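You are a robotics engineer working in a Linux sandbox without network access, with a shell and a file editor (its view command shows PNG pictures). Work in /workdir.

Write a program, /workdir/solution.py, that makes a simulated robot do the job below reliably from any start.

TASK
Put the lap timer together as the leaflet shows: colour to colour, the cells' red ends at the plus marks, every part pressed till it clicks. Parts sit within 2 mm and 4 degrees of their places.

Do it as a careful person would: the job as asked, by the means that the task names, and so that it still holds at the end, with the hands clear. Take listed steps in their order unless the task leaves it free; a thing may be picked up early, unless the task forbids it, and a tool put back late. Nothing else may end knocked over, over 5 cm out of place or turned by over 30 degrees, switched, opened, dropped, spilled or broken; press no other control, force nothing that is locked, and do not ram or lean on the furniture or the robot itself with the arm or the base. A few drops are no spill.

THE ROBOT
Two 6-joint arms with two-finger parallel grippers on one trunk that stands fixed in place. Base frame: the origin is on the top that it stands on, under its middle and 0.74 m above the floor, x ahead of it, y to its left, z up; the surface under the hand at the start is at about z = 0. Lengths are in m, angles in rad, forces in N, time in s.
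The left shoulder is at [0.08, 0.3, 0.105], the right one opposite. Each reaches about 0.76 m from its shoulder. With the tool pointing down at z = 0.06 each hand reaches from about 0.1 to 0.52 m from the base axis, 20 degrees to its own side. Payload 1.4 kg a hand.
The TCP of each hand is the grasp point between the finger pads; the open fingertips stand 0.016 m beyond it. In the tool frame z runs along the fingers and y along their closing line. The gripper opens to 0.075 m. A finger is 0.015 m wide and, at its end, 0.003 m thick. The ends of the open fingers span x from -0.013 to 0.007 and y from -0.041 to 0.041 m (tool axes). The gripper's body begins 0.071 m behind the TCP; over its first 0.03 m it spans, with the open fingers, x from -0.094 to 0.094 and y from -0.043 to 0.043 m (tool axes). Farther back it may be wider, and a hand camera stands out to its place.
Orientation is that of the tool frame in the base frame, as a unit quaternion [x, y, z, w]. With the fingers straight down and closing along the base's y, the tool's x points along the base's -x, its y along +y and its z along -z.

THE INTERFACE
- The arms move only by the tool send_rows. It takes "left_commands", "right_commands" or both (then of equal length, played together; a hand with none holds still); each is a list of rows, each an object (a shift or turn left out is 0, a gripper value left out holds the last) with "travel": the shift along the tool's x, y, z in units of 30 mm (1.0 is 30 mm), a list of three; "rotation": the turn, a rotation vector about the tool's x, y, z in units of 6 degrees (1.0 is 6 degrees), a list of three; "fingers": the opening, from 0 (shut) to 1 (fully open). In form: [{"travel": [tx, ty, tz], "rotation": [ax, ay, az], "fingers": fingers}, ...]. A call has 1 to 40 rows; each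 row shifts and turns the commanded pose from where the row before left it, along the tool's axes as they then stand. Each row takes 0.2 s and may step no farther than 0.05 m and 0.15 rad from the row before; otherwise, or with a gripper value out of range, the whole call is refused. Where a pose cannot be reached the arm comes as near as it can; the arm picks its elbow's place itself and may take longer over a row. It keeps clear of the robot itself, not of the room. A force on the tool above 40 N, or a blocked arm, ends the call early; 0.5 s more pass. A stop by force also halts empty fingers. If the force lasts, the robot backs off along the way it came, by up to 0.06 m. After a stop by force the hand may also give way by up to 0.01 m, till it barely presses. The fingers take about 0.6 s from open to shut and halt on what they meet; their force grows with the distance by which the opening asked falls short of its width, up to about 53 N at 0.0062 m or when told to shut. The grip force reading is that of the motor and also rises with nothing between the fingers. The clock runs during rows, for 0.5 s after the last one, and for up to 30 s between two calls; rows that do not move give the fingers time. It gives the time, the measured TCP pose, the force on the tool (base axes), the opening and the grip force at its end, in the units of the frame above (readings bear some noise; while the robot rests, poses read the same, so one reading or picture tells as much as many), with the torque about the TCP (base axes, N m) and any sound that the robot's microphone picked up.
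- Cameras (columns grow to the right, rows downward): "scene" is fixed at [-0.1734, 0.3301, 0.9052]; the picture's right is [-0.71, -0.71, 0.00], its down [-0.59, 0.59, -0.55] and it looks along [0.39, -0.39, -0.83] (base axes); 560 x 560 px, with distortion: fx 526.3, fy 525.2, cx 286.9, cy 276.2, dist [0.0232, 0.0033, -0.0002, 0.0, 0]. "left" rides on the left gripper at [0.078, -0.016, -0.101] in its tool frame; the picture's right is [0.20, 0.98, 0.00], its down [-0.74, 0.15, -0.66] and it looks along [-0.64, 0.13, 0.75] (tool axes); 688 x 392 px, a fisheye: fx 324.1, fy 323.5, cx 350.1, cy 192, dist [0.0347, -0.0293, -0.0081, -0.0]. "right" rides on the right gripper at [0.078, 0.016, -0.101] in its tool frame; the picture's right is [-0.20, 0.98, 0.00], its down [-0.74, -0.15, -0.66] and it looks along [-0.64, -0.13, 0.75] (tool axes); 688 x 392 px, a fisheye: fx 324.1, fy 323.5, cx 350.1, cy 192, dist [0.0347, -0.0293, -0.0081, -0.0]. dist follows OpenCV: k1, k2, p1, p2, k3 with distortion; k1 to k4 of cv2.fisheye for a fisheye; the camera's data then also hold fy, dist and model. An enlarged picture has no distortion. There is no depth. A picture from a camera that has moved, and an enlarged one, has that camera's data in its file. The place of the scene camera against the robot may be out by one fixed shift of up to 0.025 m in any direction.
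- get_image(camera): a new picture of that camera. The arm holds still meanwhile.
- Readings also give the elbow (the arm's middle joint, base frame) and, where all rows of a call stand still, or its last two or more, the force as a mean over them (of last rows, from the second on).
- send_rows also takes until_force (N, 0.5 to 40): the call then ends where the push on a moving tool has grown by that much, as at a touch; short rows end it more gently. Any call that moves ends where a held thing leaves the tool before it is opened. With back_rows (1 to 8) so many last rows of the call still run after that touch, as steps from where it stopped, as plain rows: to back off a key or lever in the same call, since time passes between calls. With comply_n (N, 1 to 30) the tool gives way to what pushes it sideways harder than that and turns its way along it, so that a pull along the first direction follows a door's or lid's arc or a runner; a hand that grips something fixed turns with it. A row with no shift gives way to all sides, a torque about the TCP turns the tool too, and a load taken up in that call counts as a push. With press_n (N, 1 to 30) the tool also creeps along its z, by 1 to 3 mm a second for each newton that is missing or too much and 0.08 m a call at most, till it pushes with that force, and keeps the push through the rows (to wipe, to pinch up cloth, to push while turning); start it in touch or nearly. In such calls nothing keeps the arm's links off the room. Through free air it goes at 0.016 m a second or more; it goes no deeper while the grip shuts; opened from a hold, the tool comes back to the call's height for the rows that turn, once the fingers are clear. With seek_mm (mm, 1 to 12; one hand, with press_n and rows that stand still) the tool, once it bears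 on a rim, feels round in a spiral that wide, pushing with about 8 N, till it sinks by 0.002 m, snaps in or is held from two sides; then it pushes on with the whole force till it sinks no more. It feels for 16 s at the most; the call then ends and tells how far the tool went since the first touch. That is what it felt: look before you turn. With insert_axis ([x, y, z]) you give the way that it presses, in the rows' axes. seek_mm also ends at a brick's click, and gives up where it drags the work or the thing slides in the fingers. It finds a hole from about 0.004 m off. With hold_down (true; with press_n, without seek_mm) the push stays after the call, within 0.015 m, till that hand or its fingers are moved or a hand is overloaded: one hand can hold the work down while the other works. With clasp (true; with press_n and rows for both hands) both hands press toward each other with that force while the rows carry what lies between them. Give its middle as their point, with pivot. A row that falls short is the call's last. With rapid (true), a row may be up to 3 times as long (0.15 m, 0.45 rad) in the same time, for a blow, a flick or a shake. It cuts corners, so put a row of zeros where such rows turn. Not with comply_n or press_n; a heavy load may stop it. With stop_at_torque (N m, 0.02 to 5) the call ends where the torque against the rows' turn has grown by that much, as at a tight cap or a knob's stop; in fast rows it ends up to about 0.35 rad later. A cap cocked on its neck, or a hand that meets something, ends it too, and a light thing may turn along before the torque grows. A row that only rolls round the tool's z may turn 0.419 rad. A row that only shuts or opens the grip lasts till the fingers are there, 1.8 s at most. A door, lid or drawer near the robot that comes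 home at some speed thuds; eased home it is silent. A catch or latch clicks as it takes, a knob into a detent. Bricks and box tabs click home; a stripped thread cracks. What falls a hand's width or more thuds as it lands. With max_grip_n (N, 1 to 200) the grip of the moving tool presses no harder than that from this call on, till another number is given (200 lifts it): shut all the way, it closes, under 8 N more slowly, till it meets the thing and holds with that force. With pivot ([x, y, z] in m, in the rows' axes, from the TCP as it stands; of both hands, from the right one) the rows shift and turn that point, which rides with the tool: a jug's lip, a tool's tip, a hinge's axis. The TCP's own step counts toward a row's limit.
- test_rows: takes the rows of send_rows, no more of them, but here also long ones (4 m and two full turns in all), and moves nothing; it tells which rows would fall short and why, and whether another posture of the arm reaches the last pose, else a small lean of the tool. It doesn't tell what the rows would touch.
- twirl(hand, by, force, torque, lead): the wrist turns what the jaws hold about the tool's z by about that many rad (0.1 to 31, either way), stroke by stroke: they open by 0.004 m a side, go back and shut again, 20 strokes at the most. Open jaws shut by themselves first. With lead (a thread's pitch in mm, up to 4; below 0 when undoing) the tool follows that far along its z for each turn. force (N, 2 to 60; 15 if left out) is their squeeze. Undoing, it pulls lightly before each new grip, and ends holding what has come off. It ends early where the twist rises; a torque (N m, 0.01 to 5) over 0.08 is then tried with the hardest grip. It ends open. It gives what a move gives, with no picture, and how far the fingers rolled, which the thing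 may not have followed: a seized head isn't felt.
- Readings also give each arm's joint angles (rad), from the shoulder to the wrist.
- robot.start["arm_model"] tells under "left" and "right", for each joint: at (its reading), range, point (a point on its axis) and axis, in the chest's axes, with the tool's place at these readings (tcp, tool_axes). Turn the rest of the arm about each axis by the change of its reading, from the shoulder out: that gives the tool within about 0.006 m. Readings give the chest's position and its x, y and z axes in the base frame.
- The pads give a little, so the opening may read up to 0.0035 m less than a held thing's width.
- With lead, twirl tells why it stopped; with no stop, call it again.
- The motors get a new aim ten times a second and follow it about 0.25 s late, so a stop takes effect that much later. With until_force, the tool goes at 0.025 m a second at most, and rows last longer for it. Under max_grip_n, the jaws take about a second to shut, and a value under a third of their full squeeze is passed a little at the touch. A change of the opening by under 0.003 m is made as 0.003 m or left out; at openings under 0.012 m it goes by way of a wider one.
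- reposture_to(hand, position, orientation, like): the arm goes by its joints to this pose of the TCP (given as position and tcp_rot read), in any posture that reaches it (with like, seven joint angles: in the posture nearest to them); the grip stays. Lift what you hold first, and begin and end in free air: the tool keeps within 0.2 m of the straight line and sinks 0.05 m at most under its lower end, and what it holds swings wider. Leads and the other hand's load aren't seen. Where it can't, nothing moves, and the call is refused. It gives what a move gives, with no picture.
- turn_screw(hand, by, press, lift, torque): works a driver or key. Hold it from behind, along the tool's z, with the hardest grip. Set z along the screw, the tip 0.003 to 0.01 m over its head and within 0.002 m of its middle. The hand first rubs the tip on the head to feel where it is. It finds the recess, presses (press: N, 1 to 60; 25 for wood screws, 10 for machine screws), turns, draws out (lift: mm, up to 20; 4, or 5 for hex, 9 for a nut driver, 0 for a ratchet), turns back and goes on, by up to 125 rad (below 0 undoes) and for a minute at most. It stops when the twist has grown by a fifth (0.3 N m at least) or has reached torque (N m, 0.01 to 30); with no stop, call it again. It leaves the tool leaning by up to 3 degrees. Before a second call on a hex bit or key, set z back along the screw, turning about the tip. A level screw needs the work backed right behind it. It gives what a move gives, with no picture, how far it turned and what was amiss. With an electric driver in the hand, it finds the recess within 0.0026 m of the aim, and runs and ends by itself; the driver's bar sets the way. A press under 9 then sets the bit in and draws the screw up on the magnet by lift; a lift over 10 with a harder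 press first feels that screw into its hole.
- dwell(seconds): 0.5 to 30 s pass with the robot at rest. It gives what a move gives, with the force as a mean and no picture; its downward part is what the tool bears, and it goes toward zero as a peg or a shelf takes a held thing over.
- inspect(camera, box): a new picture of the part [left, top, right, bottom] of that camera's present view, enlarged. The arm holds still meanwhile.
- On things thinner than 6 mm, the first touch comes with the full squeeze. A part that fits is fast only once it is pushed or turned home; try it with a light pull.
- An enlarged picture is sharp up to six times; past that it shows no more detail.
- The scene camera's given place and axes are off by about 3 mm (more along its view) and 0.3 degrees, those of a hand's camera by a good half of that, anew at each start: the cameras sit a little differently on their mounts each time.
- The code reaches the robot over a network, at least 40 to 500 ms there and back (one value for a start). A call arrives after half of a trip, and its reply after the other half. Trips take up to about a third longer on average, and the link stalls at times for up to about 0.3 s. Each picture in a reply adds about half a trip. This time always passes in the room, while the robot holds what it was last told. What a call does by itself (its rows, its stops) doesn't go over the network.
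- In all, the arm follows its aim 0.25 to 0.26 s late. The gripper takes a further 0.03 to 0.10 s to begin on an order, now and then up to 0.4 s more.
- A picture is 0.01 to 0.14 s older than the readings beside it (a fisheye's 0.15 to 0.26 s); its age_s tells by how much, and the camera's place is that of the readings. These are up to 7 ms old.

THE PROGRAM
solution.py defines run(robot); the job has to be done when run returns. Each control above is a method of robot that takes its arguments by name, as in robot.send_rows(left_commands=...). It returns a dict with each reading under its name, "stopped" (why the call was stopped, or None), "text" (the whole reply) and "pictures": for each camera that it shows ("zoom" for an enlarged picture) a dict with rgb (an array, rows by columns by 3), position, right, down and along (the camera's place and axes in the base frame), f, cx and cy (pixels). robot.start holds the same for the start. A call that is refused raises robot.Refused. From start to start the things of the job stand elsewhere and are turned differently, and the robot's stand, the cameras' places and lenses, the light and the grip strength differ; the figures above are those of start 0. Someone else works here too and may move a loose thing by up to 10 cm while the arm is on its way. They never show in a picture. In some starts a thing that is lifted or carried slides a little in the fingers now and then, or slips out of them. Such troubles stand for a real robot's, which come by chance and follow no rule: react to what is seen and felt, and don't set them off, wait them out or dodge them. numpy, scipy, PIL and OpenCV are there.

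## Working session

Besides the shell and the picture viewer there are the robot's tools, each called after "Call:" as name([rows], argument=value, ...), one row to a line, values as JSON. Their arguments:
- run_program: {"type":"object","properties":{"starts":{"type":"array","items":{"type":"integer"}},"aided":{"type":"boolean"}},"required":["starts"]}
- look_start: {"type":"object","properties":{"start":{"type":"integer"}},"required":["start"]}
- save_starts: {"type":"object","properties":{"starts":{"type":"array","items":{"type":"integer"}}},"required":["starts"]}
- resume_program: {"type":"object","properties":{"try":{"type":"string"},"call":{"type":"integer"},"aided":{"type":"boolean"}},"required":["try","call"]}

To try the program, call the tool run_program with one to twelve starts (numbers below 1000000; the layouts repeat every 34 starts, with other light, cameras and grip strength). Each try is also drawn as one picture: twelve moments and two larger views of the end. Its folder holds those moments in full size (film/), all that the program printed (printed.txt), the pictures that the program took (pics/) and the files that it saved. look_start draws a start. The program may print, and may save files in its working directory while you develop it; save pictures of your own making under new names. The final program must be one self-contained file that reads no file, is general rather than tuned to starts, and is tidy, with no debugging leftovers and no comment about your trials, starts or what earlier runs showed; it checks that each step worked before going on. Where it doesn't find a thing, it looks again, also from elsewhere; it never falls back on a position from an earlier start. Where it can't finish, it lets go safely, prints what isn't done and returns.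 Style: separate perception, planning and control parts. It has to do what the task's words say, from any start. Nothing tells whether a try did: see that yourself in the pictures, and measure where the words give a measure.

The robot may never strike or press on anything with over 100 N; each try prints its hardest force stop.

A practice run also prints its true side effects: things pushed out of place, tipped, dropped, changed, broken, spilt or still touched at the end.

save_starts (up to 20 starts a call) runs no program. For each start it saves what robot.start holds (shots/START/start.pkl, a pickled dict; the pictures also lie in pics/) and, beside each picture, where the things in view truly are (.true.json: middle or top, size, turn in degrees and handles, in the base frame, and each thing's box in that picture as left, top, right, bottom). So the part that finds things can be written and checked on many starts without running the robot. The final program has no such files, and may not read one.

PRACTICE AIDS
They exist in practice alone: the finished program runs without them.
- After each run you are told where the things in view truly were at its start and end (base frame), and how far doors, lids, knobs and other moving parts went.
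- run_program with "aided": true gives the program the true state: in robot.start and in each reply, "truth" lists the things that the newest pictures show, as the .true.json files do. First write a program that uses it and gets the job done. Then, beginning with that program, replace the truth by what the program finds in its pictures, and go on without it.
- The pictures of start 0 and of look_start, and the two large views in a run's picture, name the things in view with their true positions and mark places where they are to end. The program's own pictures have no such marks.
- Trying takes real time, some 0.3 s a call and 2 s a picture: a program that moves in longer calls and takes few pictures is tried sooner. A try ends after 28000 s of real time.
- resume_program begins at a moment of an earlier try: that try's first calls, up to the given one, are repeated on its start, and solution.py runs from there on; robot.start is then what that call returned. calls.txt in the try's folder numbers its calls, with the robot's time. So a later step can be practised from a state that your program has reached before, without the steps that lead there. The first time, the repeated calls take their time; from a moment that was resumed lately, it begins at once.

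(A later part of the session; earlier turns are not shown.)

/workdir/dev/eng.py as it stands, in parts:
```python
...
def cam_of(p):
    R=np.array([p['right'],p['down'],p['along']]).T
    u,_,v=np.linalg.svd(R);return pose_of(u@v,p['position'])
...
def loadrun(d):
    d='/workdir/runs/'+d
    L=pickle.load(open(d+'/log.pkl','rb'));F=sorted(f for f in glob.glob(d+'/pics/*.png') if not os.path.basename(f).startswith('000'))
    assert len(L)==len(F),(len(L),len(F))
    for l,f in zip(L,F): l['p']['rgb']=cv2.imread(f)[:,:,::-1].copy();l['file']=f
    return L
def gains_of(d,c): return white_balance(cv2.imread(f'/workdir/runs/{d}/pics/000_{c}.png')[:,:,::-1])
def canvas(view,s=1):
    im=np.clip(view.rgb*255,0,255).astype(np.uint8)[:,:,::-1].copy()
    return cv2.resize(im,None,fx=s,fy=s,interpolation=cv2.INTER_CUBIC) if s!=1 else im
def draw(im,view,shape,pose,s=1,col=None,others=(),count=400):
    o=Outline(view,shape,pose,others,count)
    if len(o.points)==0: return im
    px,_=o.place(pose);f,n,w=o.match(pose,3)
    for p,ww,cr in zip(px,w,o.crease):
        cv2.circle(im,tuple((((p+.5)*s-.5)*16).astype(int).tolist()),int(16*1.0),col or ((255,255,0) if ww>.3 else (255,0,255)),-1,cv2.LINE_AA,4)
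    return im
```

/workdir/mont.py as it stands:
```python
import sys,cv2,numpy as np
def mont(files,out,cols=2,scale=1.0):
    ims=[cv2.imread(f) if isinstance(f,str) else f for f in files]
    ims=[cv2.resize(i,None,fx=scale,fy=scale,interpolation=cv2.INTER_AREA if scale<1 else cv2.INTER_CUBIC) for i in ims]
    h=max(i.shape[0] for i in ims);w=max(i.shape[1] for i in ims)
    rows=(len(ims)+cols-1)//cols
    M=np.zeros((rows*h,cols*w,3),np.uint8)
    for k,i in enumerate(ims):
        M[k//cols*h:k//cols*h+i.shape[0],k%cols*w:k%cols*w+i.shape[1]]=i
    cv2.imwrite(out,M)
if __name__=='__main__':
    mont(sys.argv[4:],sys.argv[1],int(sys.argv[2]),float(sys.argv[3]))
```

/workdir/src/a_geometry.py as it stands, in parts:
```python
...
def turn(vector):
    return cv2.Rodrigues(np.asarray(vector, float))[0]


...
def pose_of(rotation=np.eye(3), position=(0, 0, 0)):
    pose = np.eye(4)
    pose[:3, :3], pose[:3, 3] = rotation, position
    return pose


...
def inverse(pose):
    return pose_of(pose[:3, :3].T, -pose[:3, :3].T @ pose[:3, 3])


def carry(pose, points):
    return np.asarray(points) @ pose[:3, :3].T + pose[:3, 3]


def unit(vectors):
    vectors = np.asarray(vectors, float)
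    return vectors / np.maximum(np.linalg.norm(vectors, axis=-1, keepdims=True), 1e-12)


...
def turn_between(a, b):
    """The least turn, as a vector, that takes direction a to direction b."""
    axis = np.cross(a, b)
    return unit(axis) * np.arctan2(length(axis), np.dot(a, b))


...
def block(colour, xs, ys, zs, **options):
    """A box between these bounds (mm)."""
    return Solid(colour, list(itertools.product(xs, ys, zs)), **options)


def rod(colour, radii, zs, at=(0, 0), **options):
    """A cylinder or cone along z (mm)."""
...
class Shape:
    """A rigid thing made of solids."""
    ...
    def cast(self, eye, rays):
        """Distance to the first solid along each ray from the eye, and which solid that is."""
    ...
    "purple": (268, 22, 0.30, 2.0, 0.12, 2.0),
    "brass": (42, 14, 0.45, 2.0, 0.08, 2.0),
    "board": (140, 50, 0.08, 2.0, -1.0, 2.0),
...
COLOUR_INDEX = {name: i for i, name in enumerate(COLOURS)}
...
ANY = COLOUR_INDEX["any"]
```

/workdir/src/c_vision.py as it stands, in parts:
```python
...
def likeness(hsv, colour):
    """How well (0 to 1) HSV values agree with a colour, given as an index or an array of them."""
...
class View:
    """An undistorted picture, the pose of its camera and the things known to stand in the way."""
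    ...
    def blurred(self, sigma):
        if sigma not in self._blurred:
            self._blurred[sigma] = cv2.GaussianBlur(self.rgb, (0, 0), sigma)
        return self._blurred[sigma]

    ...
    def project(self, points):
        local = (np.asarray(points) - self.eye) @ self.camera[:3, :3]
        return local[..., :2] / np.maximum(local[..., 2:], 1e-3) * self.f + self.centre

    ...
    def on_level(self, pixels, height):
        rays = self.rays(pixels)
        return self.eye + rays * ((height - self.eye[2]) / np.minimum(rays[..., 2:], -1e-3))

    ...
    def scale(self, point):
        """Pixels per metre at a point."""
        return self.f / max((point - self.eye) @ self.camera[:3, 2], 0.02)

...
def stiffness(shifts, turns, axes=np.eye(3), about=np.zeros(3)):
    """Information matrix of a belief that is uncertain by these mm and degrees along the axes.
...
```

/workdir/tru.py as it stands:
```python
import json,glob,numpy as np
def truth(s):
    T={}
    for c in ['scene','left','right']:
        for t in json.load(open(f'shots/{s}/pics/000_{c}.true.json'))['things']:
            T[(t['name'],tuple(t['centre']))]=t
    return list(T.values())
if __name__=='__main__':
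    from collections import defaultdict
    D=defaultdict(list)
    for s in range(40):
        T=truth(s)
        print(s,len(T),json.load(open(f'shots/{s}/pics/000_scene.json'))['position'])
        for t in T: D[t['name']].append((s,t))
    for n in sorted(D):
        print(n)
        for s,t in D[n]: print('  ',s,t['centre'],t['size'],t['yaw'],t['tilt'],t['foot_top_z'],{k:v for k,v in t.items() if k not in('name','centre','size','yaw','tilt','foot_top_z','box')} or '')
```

```bash
cd /workdir/dev && cat > v8.py <<'E'
from eng import *
for s in (9,23,12):
    L=loadrun(f'008_start{s}')
    print(s,[(i,l['tag']['name']) for i,l in enumerate(L)])
    ims=[]
    for i,l in enumerate(L):
        im=cv2.resize(l['p']['rgb'][:,:,::-1],(300,300),interpolation=cv2.INTER_AREA).copy()
        cv2.putText(im,str(i),(5,20),0,.7,(255,255,255),2);ims.append(im)
    mont(ims,f'/workdir/v/m8_{s}.png',7)
E
python v8.py
```

```text
9 [(0, 'red receiver'), (1, 'red receiver'), (2, 'red receiver'), (3, 'red receiver'), (4, 'yellow receiver'), (5, 'yellow receiver'), (6, 'yellow receiver'), (7, 'yellow receiver'), (8, 'purple cell'), (9, 'purple cell'), (10, 'purple cell'), (11, 'purple cell'), (12, 'processor module'), (13, 'processor module'), (14, 'processor module'), (15, 'processor module'), (16, 'processor module'), (17, 'grey timer lid'), (18, 'grey timer lid'), (19, 'grey timer lid'), (20, 'red stub aerial'), (21, 'red stub aerial'), (22, 'red stub aerial'), (23, 'red stub aerial'), (24, 'yellow stub aerial'), (25, 'orange menu knob'), (26, 'orange menu knob'), (27, 'orange menu knob'), (28, 'orange menu knob'), (29, 'peg block'), (30, 'peg block')]
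23 [(0, 'red receiver'), (1, 'red receiver'), (2, 'red receiver'), (3, 'red receiver'), (4, 'yellow receiver'), (5, 'yellow receiver'), (6, 'yellow receiver'), (7, 'purple cell'), (8, 'purple cell'), (9, 'purple cell'), (10, 'purple cell'), (11, 'processor module'), (12, 'processor module'), (13, 'processor module'), (14, 'processor module'), (15, 'grey timer lid'), (16, 'grey timer lid'), (17, 'grey timer lid'), (18, 'red stub aerial'), (19, 'red stub aerial'), (20, 'red stub aerial'), (21, 'red stub aerial'), (22, 'yellow stub aerial'), (23, 'yellow stub aerial'), (24, 'yellow stub aerial'), (25, 'yellow stub aerial'), (26, 'orange menu knob'), (27, 'orange menu knob'), (28, 'orange menu knob'), (29, 'orange menu knob'), (30, 'peg block'), (31, 'peg block'), (32, 'cell rest'), (33, 'cell rest')]
12 [(0, 'red receiver'), (1, 'red receiver'), (2, 'red receiver'), (3, 'red receiver'), (4, 'yellow receiver'), (5, 'yellow receiver'), (6, 'yellow receiver'), (7, 'yellow receiver'), (8, 'purple cell'), (9, 'purple cell'), (10, 'purple cell'), (11, 'purple cell'), (12, 'processor module'), (13, 'processor module'), (14, 'processor module'), (15, 'processor module'), (16, 'grey timer lid'), (17, 'grey timer lid'), (18, 'grey timer lid'), (19, 'grey timer lid'), (20, 'red stub aerial'), (21, 'red stub aerial'), (22, 'red stub aerial'), (23, 'red stub aerial'), (24, 'yellow stub aerial'), (25, 'yellow stub aerial'), (26, 'yellow stub aerial'), (27, 'yellow stub aerial'), (28, 'orange menu knob'), (29, 'orange menu knob'), (30, 'orange menu knob'), (31, 'orange menu knob'), (32, 'peg block'), (33, 'peg block'), (34, 'cell rest'), (35, 'cell rest')]
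```

View /workdir/v/m8_9.png

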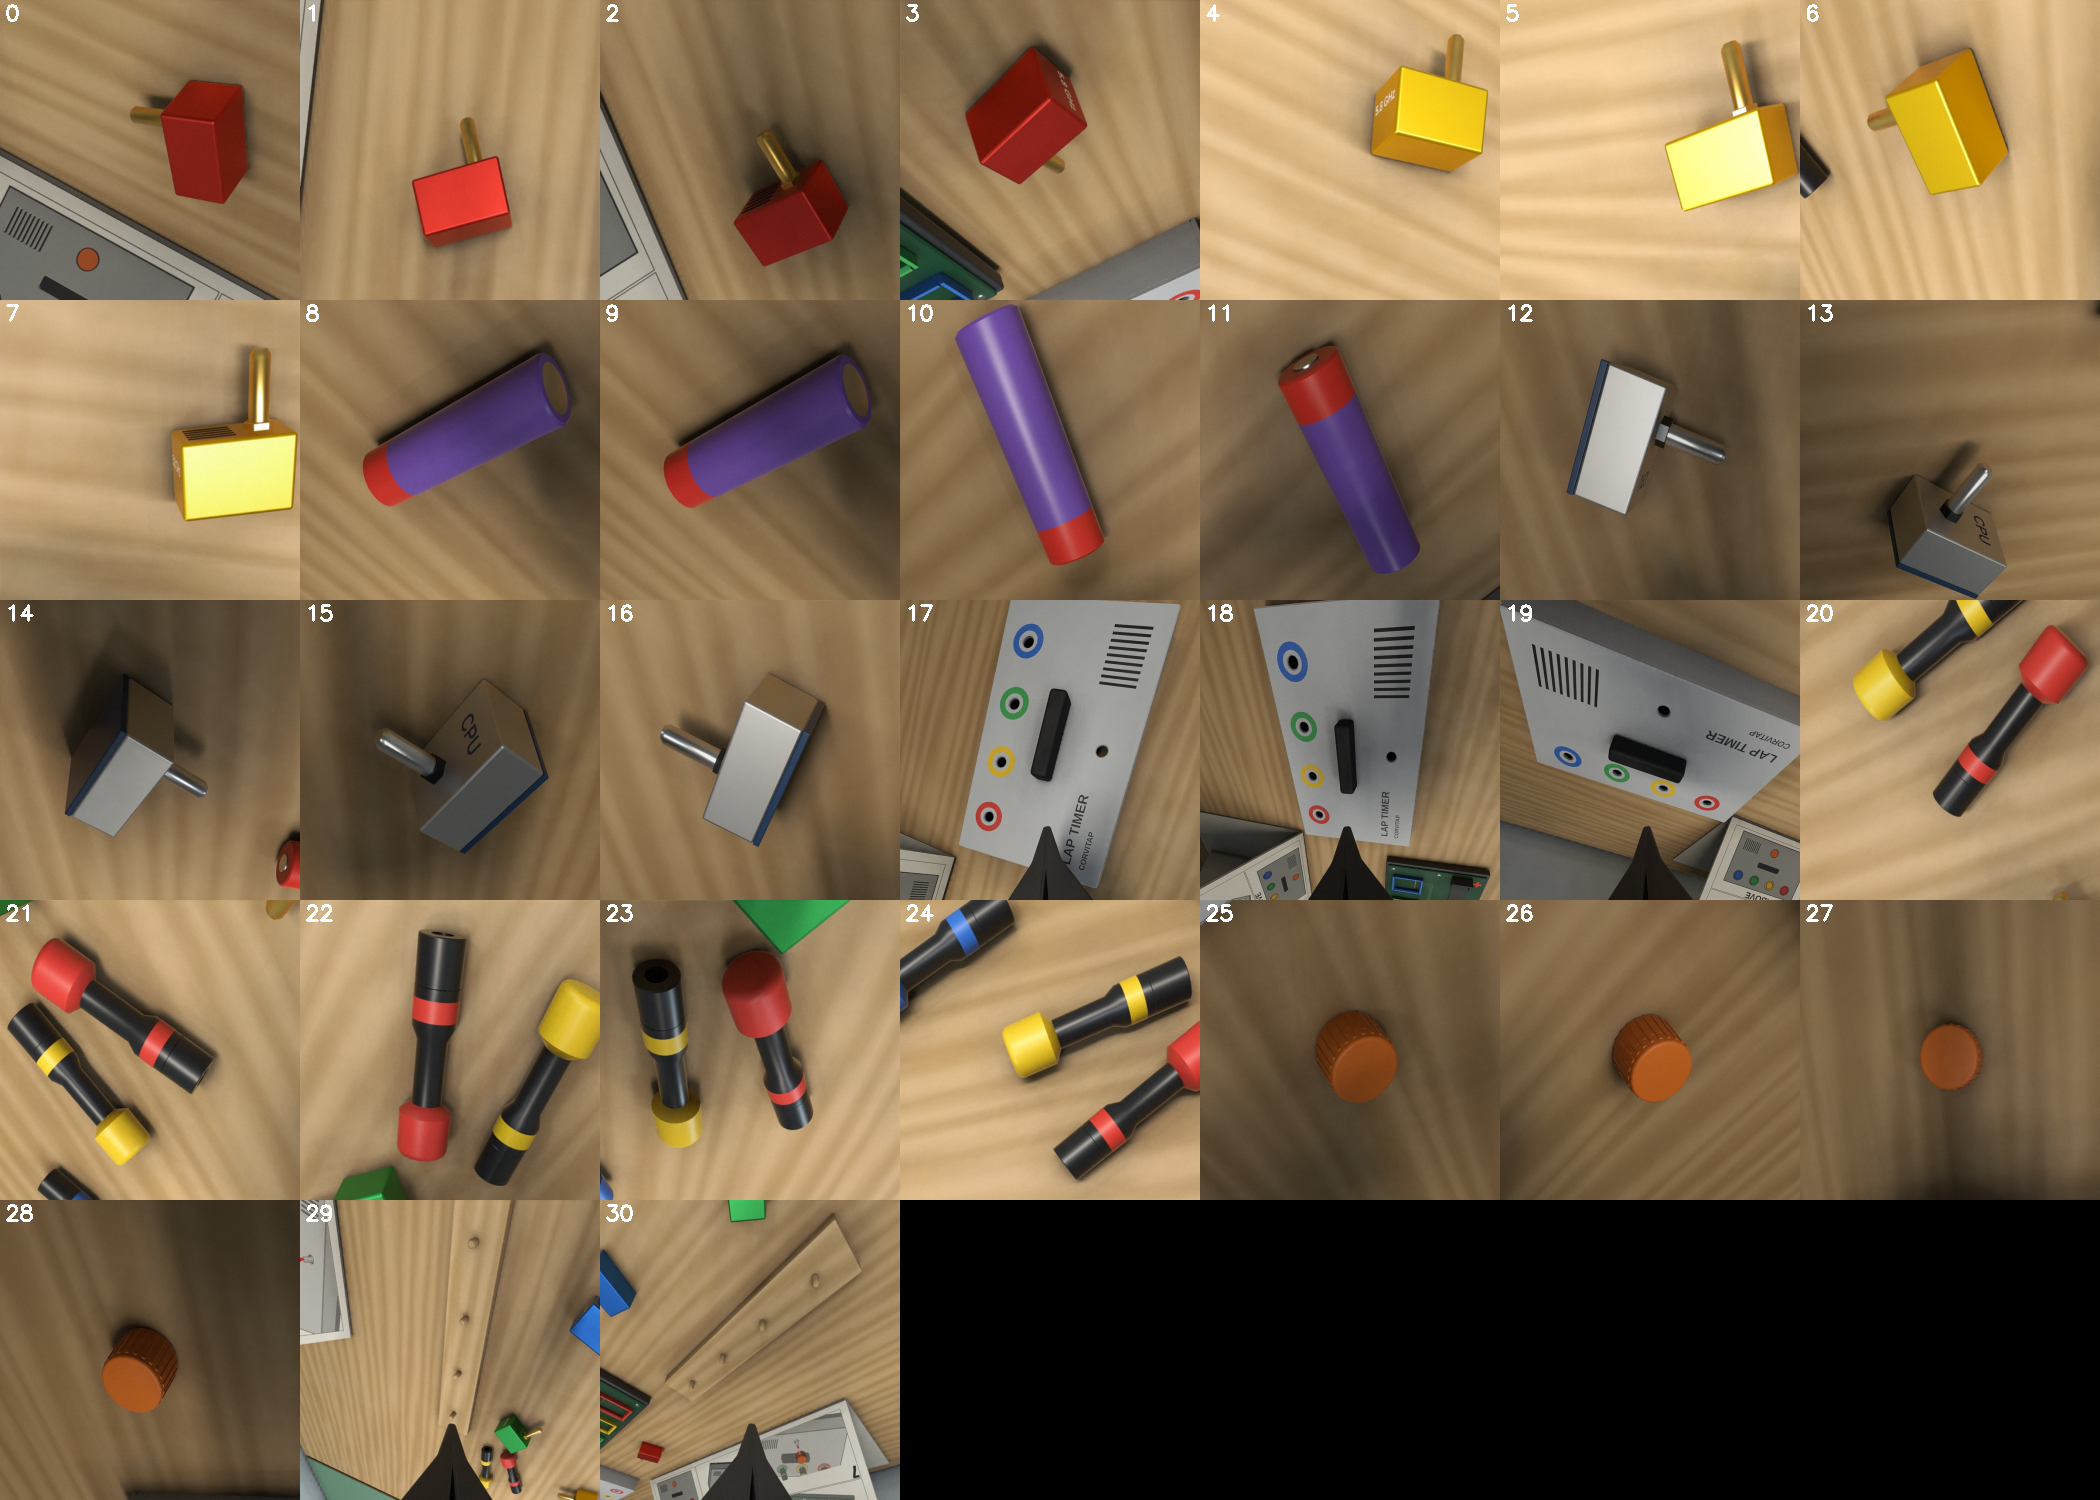

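View /workdir/v/m8_23.png

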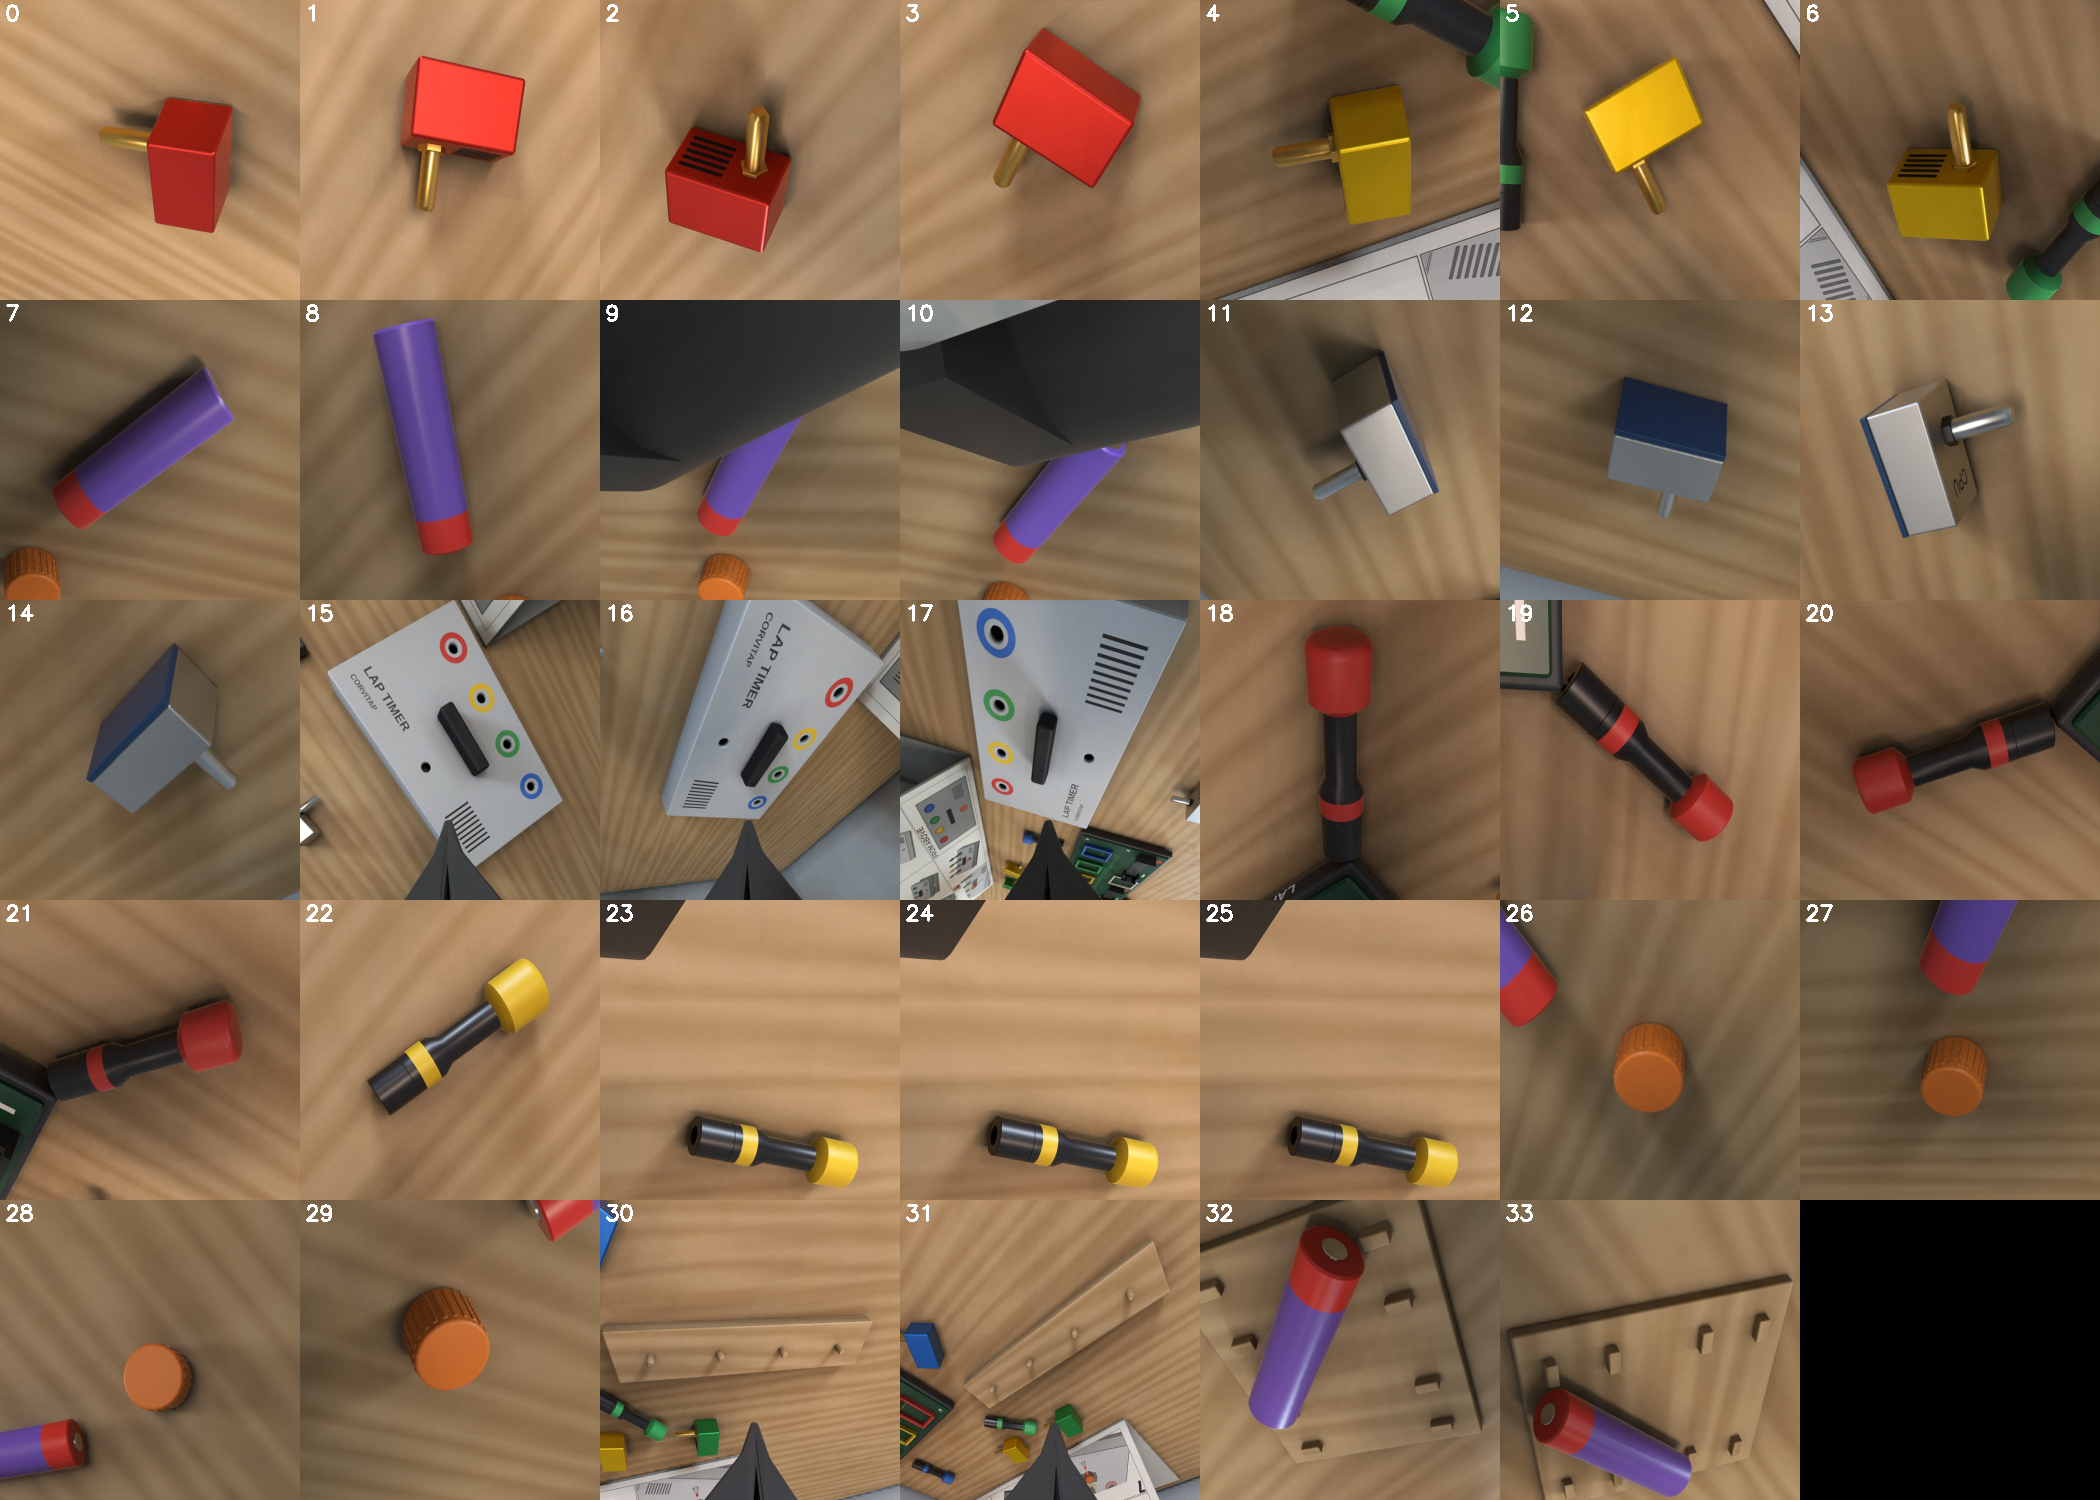

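```bash
cd /workdir && ls runs/004_start9/pics v | head -80; ls runs/008_start15/pics; cat runs/008_start9/printed.txt | head -30
```

```text
runs/004_start9/pics:
000_left.json
000_left.png
000_right.json
000_right.png
000_scene.json
000_scene.png
001_zoom.json
001_zoom.png
002_zoom.json
002_zoom.png
003_zoom.json
003_zoom.png
004_zoom.json
004_zoom.png
005_zoom.json
005_zoom.png
006_zoom.json
006_zoom.png
007_zoom.json
007_zoom.png
008_zoom.json
008_zoom.png
011_left.json
011_left.png

v:
a.png
b.png
m8_12.png
m8_23.png
m8_9.png
sc0.png
sc12.png
sc18.png
sc6.png
scatter.png
000_left.json
000_left.png
000_right.json
000_right.png
000_scene.json
000_scene.png
STOP None ["left hand out of reach, approached as far as the arm can: row 13 (row 13: the arm would meet the robot's body; short by 0.012 m and 0.122 rad)"]
STOP None ["right hand out of reach, approached as far as the arm can: row 9 (row 9: the arm would meet the robot's body; short by 0.005 m and 0.017 rad)"]
STOP None ["right hand out of reach, approached as far as the arm can: row 1 (row 1: the arm would meet the robot's body; short by 0.02 m and 0.122 rad)"]
STOP None ["right hand out of reach, approached as far as the arm can: row 12 (row 12: the arm would meet the robot's body; short by 0.004 m and 0.105 rad)"]
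```

```bash
cd /workdir && python mont.py v/a.png 3 1.0 runs/004_start9/pics/00[1-6]_zoom.png
```

```text
(no output)
```

View /workdir/v/a.png

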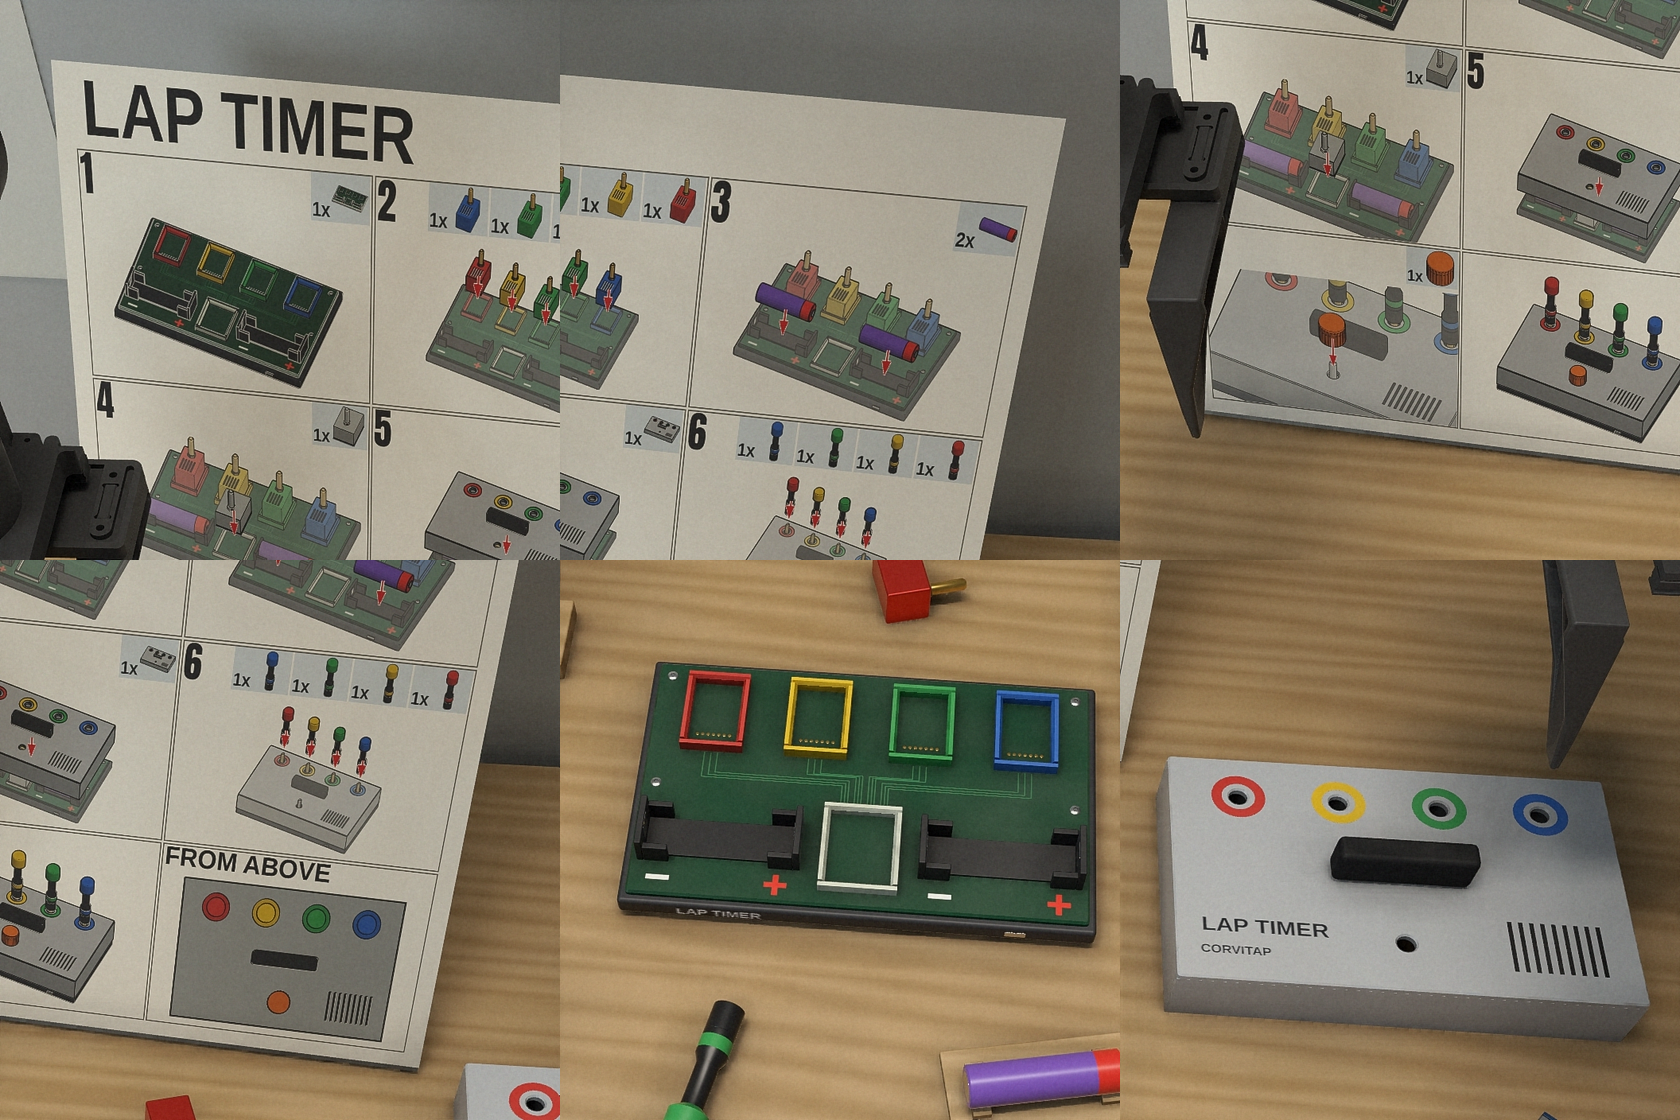

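```bash
cd /workdir && python - <<'E'
from tru import *
for s in range(34):
    T=truth(s);d={}
    for t in T: d.setdefault(t['name'],[]).append(t)
    def f(n):
        k=[x for x in d if n in x]
        if not k: return ' '*24
        t=d[k[0]][0];return '(%5.2f %5.2f %4d)      '%(t['centre'][0],t['centre'][1],t['yaw'])
    print('%2d'%s,'base',f('base'),'leaf',f('leaflet'),'peg',f('peg'),'rest',f('rest'),'lid',f('lid'),len(T))
print(sorted({t['name'] for s in range(34) for t in truth(s)}))
E
grep -A40 "^leaflet" tru.txt | head -8
```

```text
 0 base ( 0.30 -0.17  -90)       leaf                          peg ( 0.38  0.10  -84)       rest ( 0.20 -0.36 -104)       lid ( 0.36 -0.53   25)       16
 1 base ( 0.25  0.08  -90)       leaf ( 0.56  0.12  -90)       peg ( 0.33  0.34  -90)       rest                          lid ( 0.42 -0.24  147)       16
 2 base ( 0.30  0.03  -90)       leaf ( 0.61  0.07  -90)       peg ( 0.38  0.28  -87)       rest ( 0.14 -0.09  -88)       lid ( 0.43 -0.23  -92)       15
 3 base ( 0.25 -0.17  -90)       leaf ( 0.56 -0.13  -90)       peg                          rest ( 0.24 -0.38 -110)       lid ( 0.47 -0.47  169)       16
 4 base ( 0.30  0.13  -90)       leaf ( 0.61  0.17  -90)       peg ( 0.38  0.39  -90)       rest                          lid ( 0.45 -0.15    5)       16
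 5 base ( 0.30 -0.17  -90)       leaf                          peg ( 0.38  0.08  -90)       rest ( 0.29 -0.41  -94)       lid ( 0.51 -0.51  -59)       16
 6 base                          leaf ( 0.61  0.07  -90)       peg ( 0.38  0.26  -83)       rest ( 0.27 -0.15  -74)       lid ( 0.40 -0.33 -167)       16
 7 base ( 0.30  0.13  -90)       leaf ( 0.61  0.15  -90)       peg ( 0.38  0.39  -90)       rest                          lid ( 0.44 -0.24  -16)       16
 8 base ( 0.30 -0.17  -90)       leaf                          peg ( 0.38  0.09  -90)       rest ( 0.26 -0.36  -90)       lid ( 0.41 -0.44  -89)       16
 9 base ( 0.30  0.03  -90)       leaf ( 0.60  0.10  -95)       peg ( 0.38  0.28  -90)       rest                          lid ( 0.40 -0.23  -90)       16
10 base ( 0.25 -0.22  -90)       leaf ( 0.56 -0.14  -91)       peg ( 0.33  0.04  -90)       rest ( 0.21 -0.41  -90)       lid ( 0.51 -0.48  177)       16
11 base ( 0.25 -0.12  -90)       leaf ( 0.56 -0.08  -92)       peg ( 0.33  0.14  -90)       rest ( 0.21 -0.31  -90)       lid ( 0.41 -0.44  -50)       16
12 base ( 0.30 -0.07  -90)       leaf                          peg ( 0.38  0.20  -88)       rest ( 0.27 -0.26  -77)       lid ( 0.49 -0.42   57)       16
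13 base ( 0.30  0.13  -90)       leaf ( 0.61  0.19  -91)       peg ( 0.42  0.37  -68)       rest                          lid ( 0.48 -0.16    2)       16
14 base ( 0.30 -0.17  -90)       leaf                          peg ( 0.40  0.15 -108)       rest ( 0.18 -0.35 -110)       lid ( 0.46 -0.51    6)       16
15 base ( 0.30  0.13  -90)       leaf ( 0.61  0.17  -90)       peg ( 0.38  0.39  -90)       rest ( 0.27 -0.05 -101)       lid ( 0.47 -0.15   14)       16
16 base ( 0.30  0.13  -90)       leaf                          peg ( 0.38  0.39  -90)       rest ( 0.26 -0.06  -90)       lid ( 0.54 -0.19 -103)       15
17 base ( 0.30  0.13  -90)       leaf ( 0.61  0.17  -90)       peg ( 0.34  0.37  -81)       rest                          lid ( 0.48 -0.21 -130)       16
18 base ( 0.30  0.13  -90)       leaf ( 0.62  0.21  -89)       peg ( 0.38  0.39  -90)       rest ( 0.35 -0.09  -80)       lid ( 0.34 -0.29  118)       16
19 base ( 0.30  0.03  -90)       leaf ( 0.61  0.07  -90)       peg ( 0.38  0.31  -88)       rest ( 0.26 -0.16  -90)       lid ( 0.46 -0.32   33)       16
20 base ( 0.30  0.03  -90)       leaf ( 0.60  0.09  -92)       peg ( 0.38  0.28  -90)       rest                          lid ( 0.43 -0.33   22)       16
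21 base ( 0.30 -0.07  -90)       leaf ( 0.61 -0.05  -90)       peg ( 0.38  0.18  -90)       rest ( 0.26 -0.26  -91)       lid ( 0.40 -0.31  -85)       16
22 base ( 0.30 -0.12  -90)       leaf                          peg ( 0.38  0.14  -90)       rest ( 0.26 -0.31  -90)       lid ( 0.29 -0.50  -82)       16
23 base ( 0.30  0.03  -90)       leaf                          peg ( 0.39  0.27  -96)       rest ( 0.16 -0.15 -126)       lid ( 0.43 -0.21  -91)       16
24 base ( 0.30  0.13  -90)       leaf ( 0.61  0.17  -90)       peg ( 0.38  0.39  -90)       rest ( 0.26 -0.06  -90)       lid ( 0.39 -0.26   64)       16
25 base ( 0.30  0.13  -90)       leaf ( 0.60  0.19  -88)       peg ( 0.38  0.39  -90)       rest                          lid ( 0.41 -0.14  -95)       16
26 base                          leaf ( 0.58  0.09  -91)       peg ( 0.38  0.27  -98)       rest ( 0.17 -0.15  -81)       lid ( 0.37 -0.27  113)       16
27 base ( 0.30  0.03  -90)       leaf ( 0.59  0.16  -91)       peg ( 0.32  0.29  -94)       rest ( 0.27 -0.19 -126)       lid ( 0.56 -0.28   43)       15
28 base ( 0.30 -0.07  -90)       leaf                          peg ( 0.38  0.18  -90)       rest ( 0.26 -0.26  -90)       lid ( 0.44 -0.41  106)       16
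29 base ( 0.30  0.03  -90)       leaf ( 0.59  0.09  -90)       peg ( 0.38  0.28  -90)       rest                          lid ( 0.46 -0.32 -123)       16
30 base ( 0.30  0.13  -90)       leaf                          peg ( 0.38  0.39  -90)       rest ( 0.26 -0.07  -99)       lid ( 0.41 -0.18   92)       16
31 base                          leaf ( 0.61  0.07  -91)       peg ( 0.38  0.23  -90)       rest ( 0.26 -0.21  -94)       lid ( 0.47 -0.34   41)       16
32 base ( 0.30  0.13  -90)       leaf ( 0.61  0.17  -90)       peg ( 0.36  0.41  -84)       rest                          lid ( 0.46 -0.14  169)       16
33 base ( 0.30 -0.17  -90)       leaf                          peg ( 0.38  0.09  -90)       rest ( 0.26 -0.36  -90)       lid ( 0.47 -0.53   98)       16
['blue receiver', 'blue stub aerial', 'cell rest', 'green receiver', 'green stub aerial', 'grey timer lid', 'leaflet', 'orange menu knob', 'peg block', 'processor module', 'purple cell', 'red receiver', 'red stub aerial', 'timer base', 'yellow receiver', 'yellow stub aerial']
leaflet
   1 [0.559, 0.12, 0.133] [0.42, 0.193, 0.265] -90.0 0 [0.0, 0.265] 
   2 [0.609, 0.07, 0.133] [0.42, 0.193, 0.265] -90.0 0 [0.0, 0.265] 
   3 [0.561, -0.134, 0.133] [0.42, 0.193, 0.265] -90.0 0 [0.0, 0.265] 
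   4 [0.609, 0.17, 0.133] [0.42, 0.193, 0.265] -90.0 0 [0.0, 0.265] 
   6 [0.609, 0.07, 0.133] [0.42, 0.193, 0.265] -90.0 0 [0.0, 0.265] 
   7 [0.609, 0.147, 0.133] [0.42, 0.193, 0.265] -90.0 0 [0.0, 0.265] 
   9 [0.601, 0.099, 0.133] [0.42, 0.193, 0.265] -95.0 0 [0.0, 0.265] 
```

View /workdir/v/scatter.png

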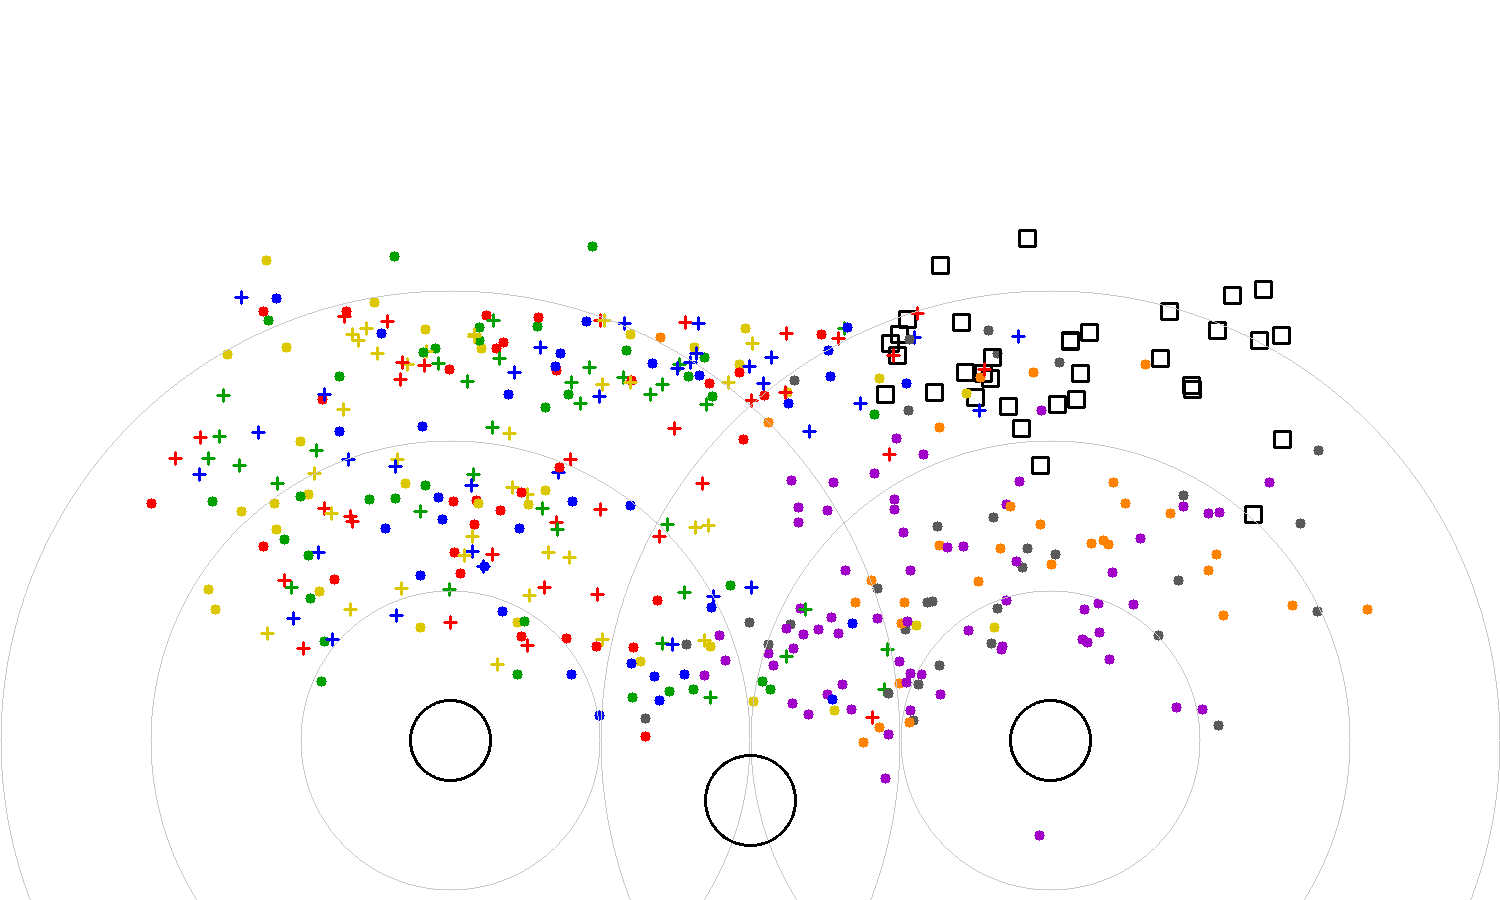

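```bash
cd /workdir && cat > dev/pshapes.py <<'E'
from eng import *
def receiver_solids(c='red',w=11.0,l=17.0,h=22.0,py=8.0,pr=2.9,top=42.0,bev=1.0):
    return [block(c,(-w,w),(-l,l),(0,h),bevel=bev,creases=True),rod('brass',pr,(h,top),(0,py),bevel=2.0),
            rod('brass',4.0,(h,h+2),(0,py),traced=False),block('any',(-7,7),(-14,-1),(h,h+.1),traced=False)]
def processor_solids(c=None,w=14.0,l=18.0,b=2.0,h=18.0,py=0.0,pr=3.0,top=40.0,nr=4.2,nh=2.5,bev=0.6):
    return [block('steel',(-w,w),(-l,l),(b,h),bevel=bev,creases=True),block('navy',(-w,w),(-l,l),(0,b),bevel=.2),
            rod('steel',pr,(h+nh,top),(0,py),bevel=2.0),rod('black',nr,(h,h+nh),(0,py))]
def aerial_solids(c='red',r0=6.5,z1=15.0,z2=21.0,z3=27.0,r1=4.5,z4=48.0,z5=51.0,rc=9.0,top=66.0):
    return [rod('black',r0,(0,z1),bevel=.3),rod(c,r0,(z1,z2)),rod('black',(r0,r1),(z2,z3)),rod('black',r1,(z3,z4)),
            rod(c,(r1+1,rc),(z4,z5)),rod(c,rc,(z5,top),bevel=2.5)]
def cell_solids(c=None,r=9.0,l=32.5,z1=21.5,l2=32.0):
    return [rod('purple',r,(-l,z1),bevel=.8),rod('red',r,(z1,l2),bevel=.8)]
def knob_solids(c=None,r=11.0,h=16.0):
    return [rod('orange',r,(0,h),bevel=1.2,creases=True)]
def lid_solids(c=None,w=105.0,l=66.0,h=30.0,top=48.0,hw=32.0,hl=6.0,hy=0.0,ry=42.0,ro=11.0,ri=6.5,hole=4.0,ky=-34.0,pitch=48.0):
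    s=[block('grey',(-w,w),(-l,l),(0,h),bevel=1.,creases=True),block('black',(-hw,hw),(hy-hl,hy+hl),(h,top),bevel=2.)]
    for k,c in enumerate(('red','yellow','green','blue')):
        x=(k-1.5)*pitch
        s+=[rod(c,ro,(h,h+.05),(x,ry)),rod('grey',ri,(h,h+.1),(x,ry)),rod('black',hole,(h,h+.15),(x,ry))]
    s+=[rod('black',hole,(h,h+.15),(0,ky))]
    return s
FN=dict(receiver=receiver_solids,module=processor_solids,aerial=aerial_solids,cell=cell_solids,knob=knob_solids,lid=lid_solids)
E
python - <<'E'
import re
s=open('/workdir/src/a_geometry.py').read()
s=s.replace('''    "brass": (42, 14, 0.45, 2.0, 0.08, 2.0),''','''    "navy": (218, 25, 0.25, 2.0, 0.04, 2.0),
    "brass": (42, 14, 0.55, 2.0, 0.08, 2.0),''')
open('/workdir/src/a_geometry.py','w').write(s)
E
cat > dev/p1.py <<'E'
from pshapes import *
def rest_pose(shape,up,yaw):
    R=turn(Z*yaw)@turn(turn_between(up,Z) if up[2]>-.99 else X*np.pi)
    return pose_of(R,Z*-(shape.points@R[2]).min())
def coarse(view,shape,ups,anchor,n=24,span=2.0):
    # grid about anchor
    r=shape.radius*view.scale(anchor);cell=r/20;half=int(20*span);c=view.project(anchor)
    A=np.array([[cell,0,c[0]-half*cell],[0,cell,c[1]-half*cell]])
    img=cv2.warpAffine(view.blurred(max(1,round(cell/2))),A,(2*half+1,)*2,flags=cv2.INTER_LINEAR|cv2.WARP_INVERSE_MAP)
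    hsv=cv2.cvtColor(img,cv2.COLOR_RGB2HSV);ins=img.sum(2)>0
    wood=likeness(hsv,COLOUR_INDEX['wood'])
    maps={k:((np.minimum(likeness(hsv,k),1-wood if k in(COLOUR_INDEX['steel'],COLOUR_INDEX['black']) else 1)-.4)*ins*(k!=ANY)).astype(np.float32) for k in set(shape.colours)}
    g=np.indices((43,43))[::-1].reshape(2,-1).T-21
    rays=view.rays(c+g*cell);out=[]
    for up in ups:
        for yaw in np.arange(n)*2*np.pi/n:
            P=rest_pose(shape,up,yaw);m=carry(P,shape.middle)
            P[:3,3]+=view.on_level(c,m[2])-m
            d,w=shape.cast(carry(inverse(P),view.eye),rays@P[:3,:3]);lab=np.where(w>=0,shape.colours[w],-1).reshape(43,43)
            S=sum(cv2.matchTemplate(maps[k],(lab==k).astype(np.float32),cv2.TM_CCORR) for k in maps)
            i,j=np.unravel_index(S.argmax(),S.shape);px=c+(np.array([j,i])+21-half)*cell
            P[:3,3]+=view.on_level(px,m[2])-view.on_level(c,m[2])
            out.append((S.max(),P))
    return sorted(out,key=lambda t:-t[0])
UPS=dict(receiver=[X,-X],module=[X,-X],aerial=[unit(X+.04*Z)],cell=[X],knob=[Z],lid=[Z])
items=[];ims=[]
for s in (9,23,12):
    d=f'008_start{s}';L=loadrun(d)
    for i,l in enumerate(L):
        kind=l['tag']['name'].split()[-1];col=l['tag']['name'].split()[0]
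        if kind not in FN: continue
        v=View(l['p'],cam_of(l['p']),gains_of(d,l['cam']));S=Shape(FN[kind](col))
        H=coarse(v,S,UPS[kind],np.array(l['tag']['centre']),n=1 if kind=='knob' else 24,span=2.5)
        best=None
        for sc,P in H[:5]:
            f=Fit([v],S,P,stiffness([15,15,15],[6,6,15],about=P[:3,:3]@S.middle),reach=40)
            if best is None or f.quality*f.count**.3>best.quality*best.count**.3: best=f
        items.append(dict(s=s,i=i,kind=kind,col=col,pose=best.pose,q=best.quality))
        im=draw(canvas(v),v,S,best.pose,count=200);im=cv2.resize(im,(260,260),interpolation=cv2.INTER_AREA)
        cv2.putText(im,'%d/%d %.2f'%(s,i,best.quality),(3,16),0,.55,(255,255,255),2);ims.append(im)
pickle.dump(items,open('parts.pkl','wb'))
mont(ims[:48],'/workdir/v/a.png',8);mont(ims[48:],'/workdir/v/b.png',8)
E
cd dev && time python p1.py
```

```text
real	1m25.730s
user	1m16.155s
sys	0m0.776s
```

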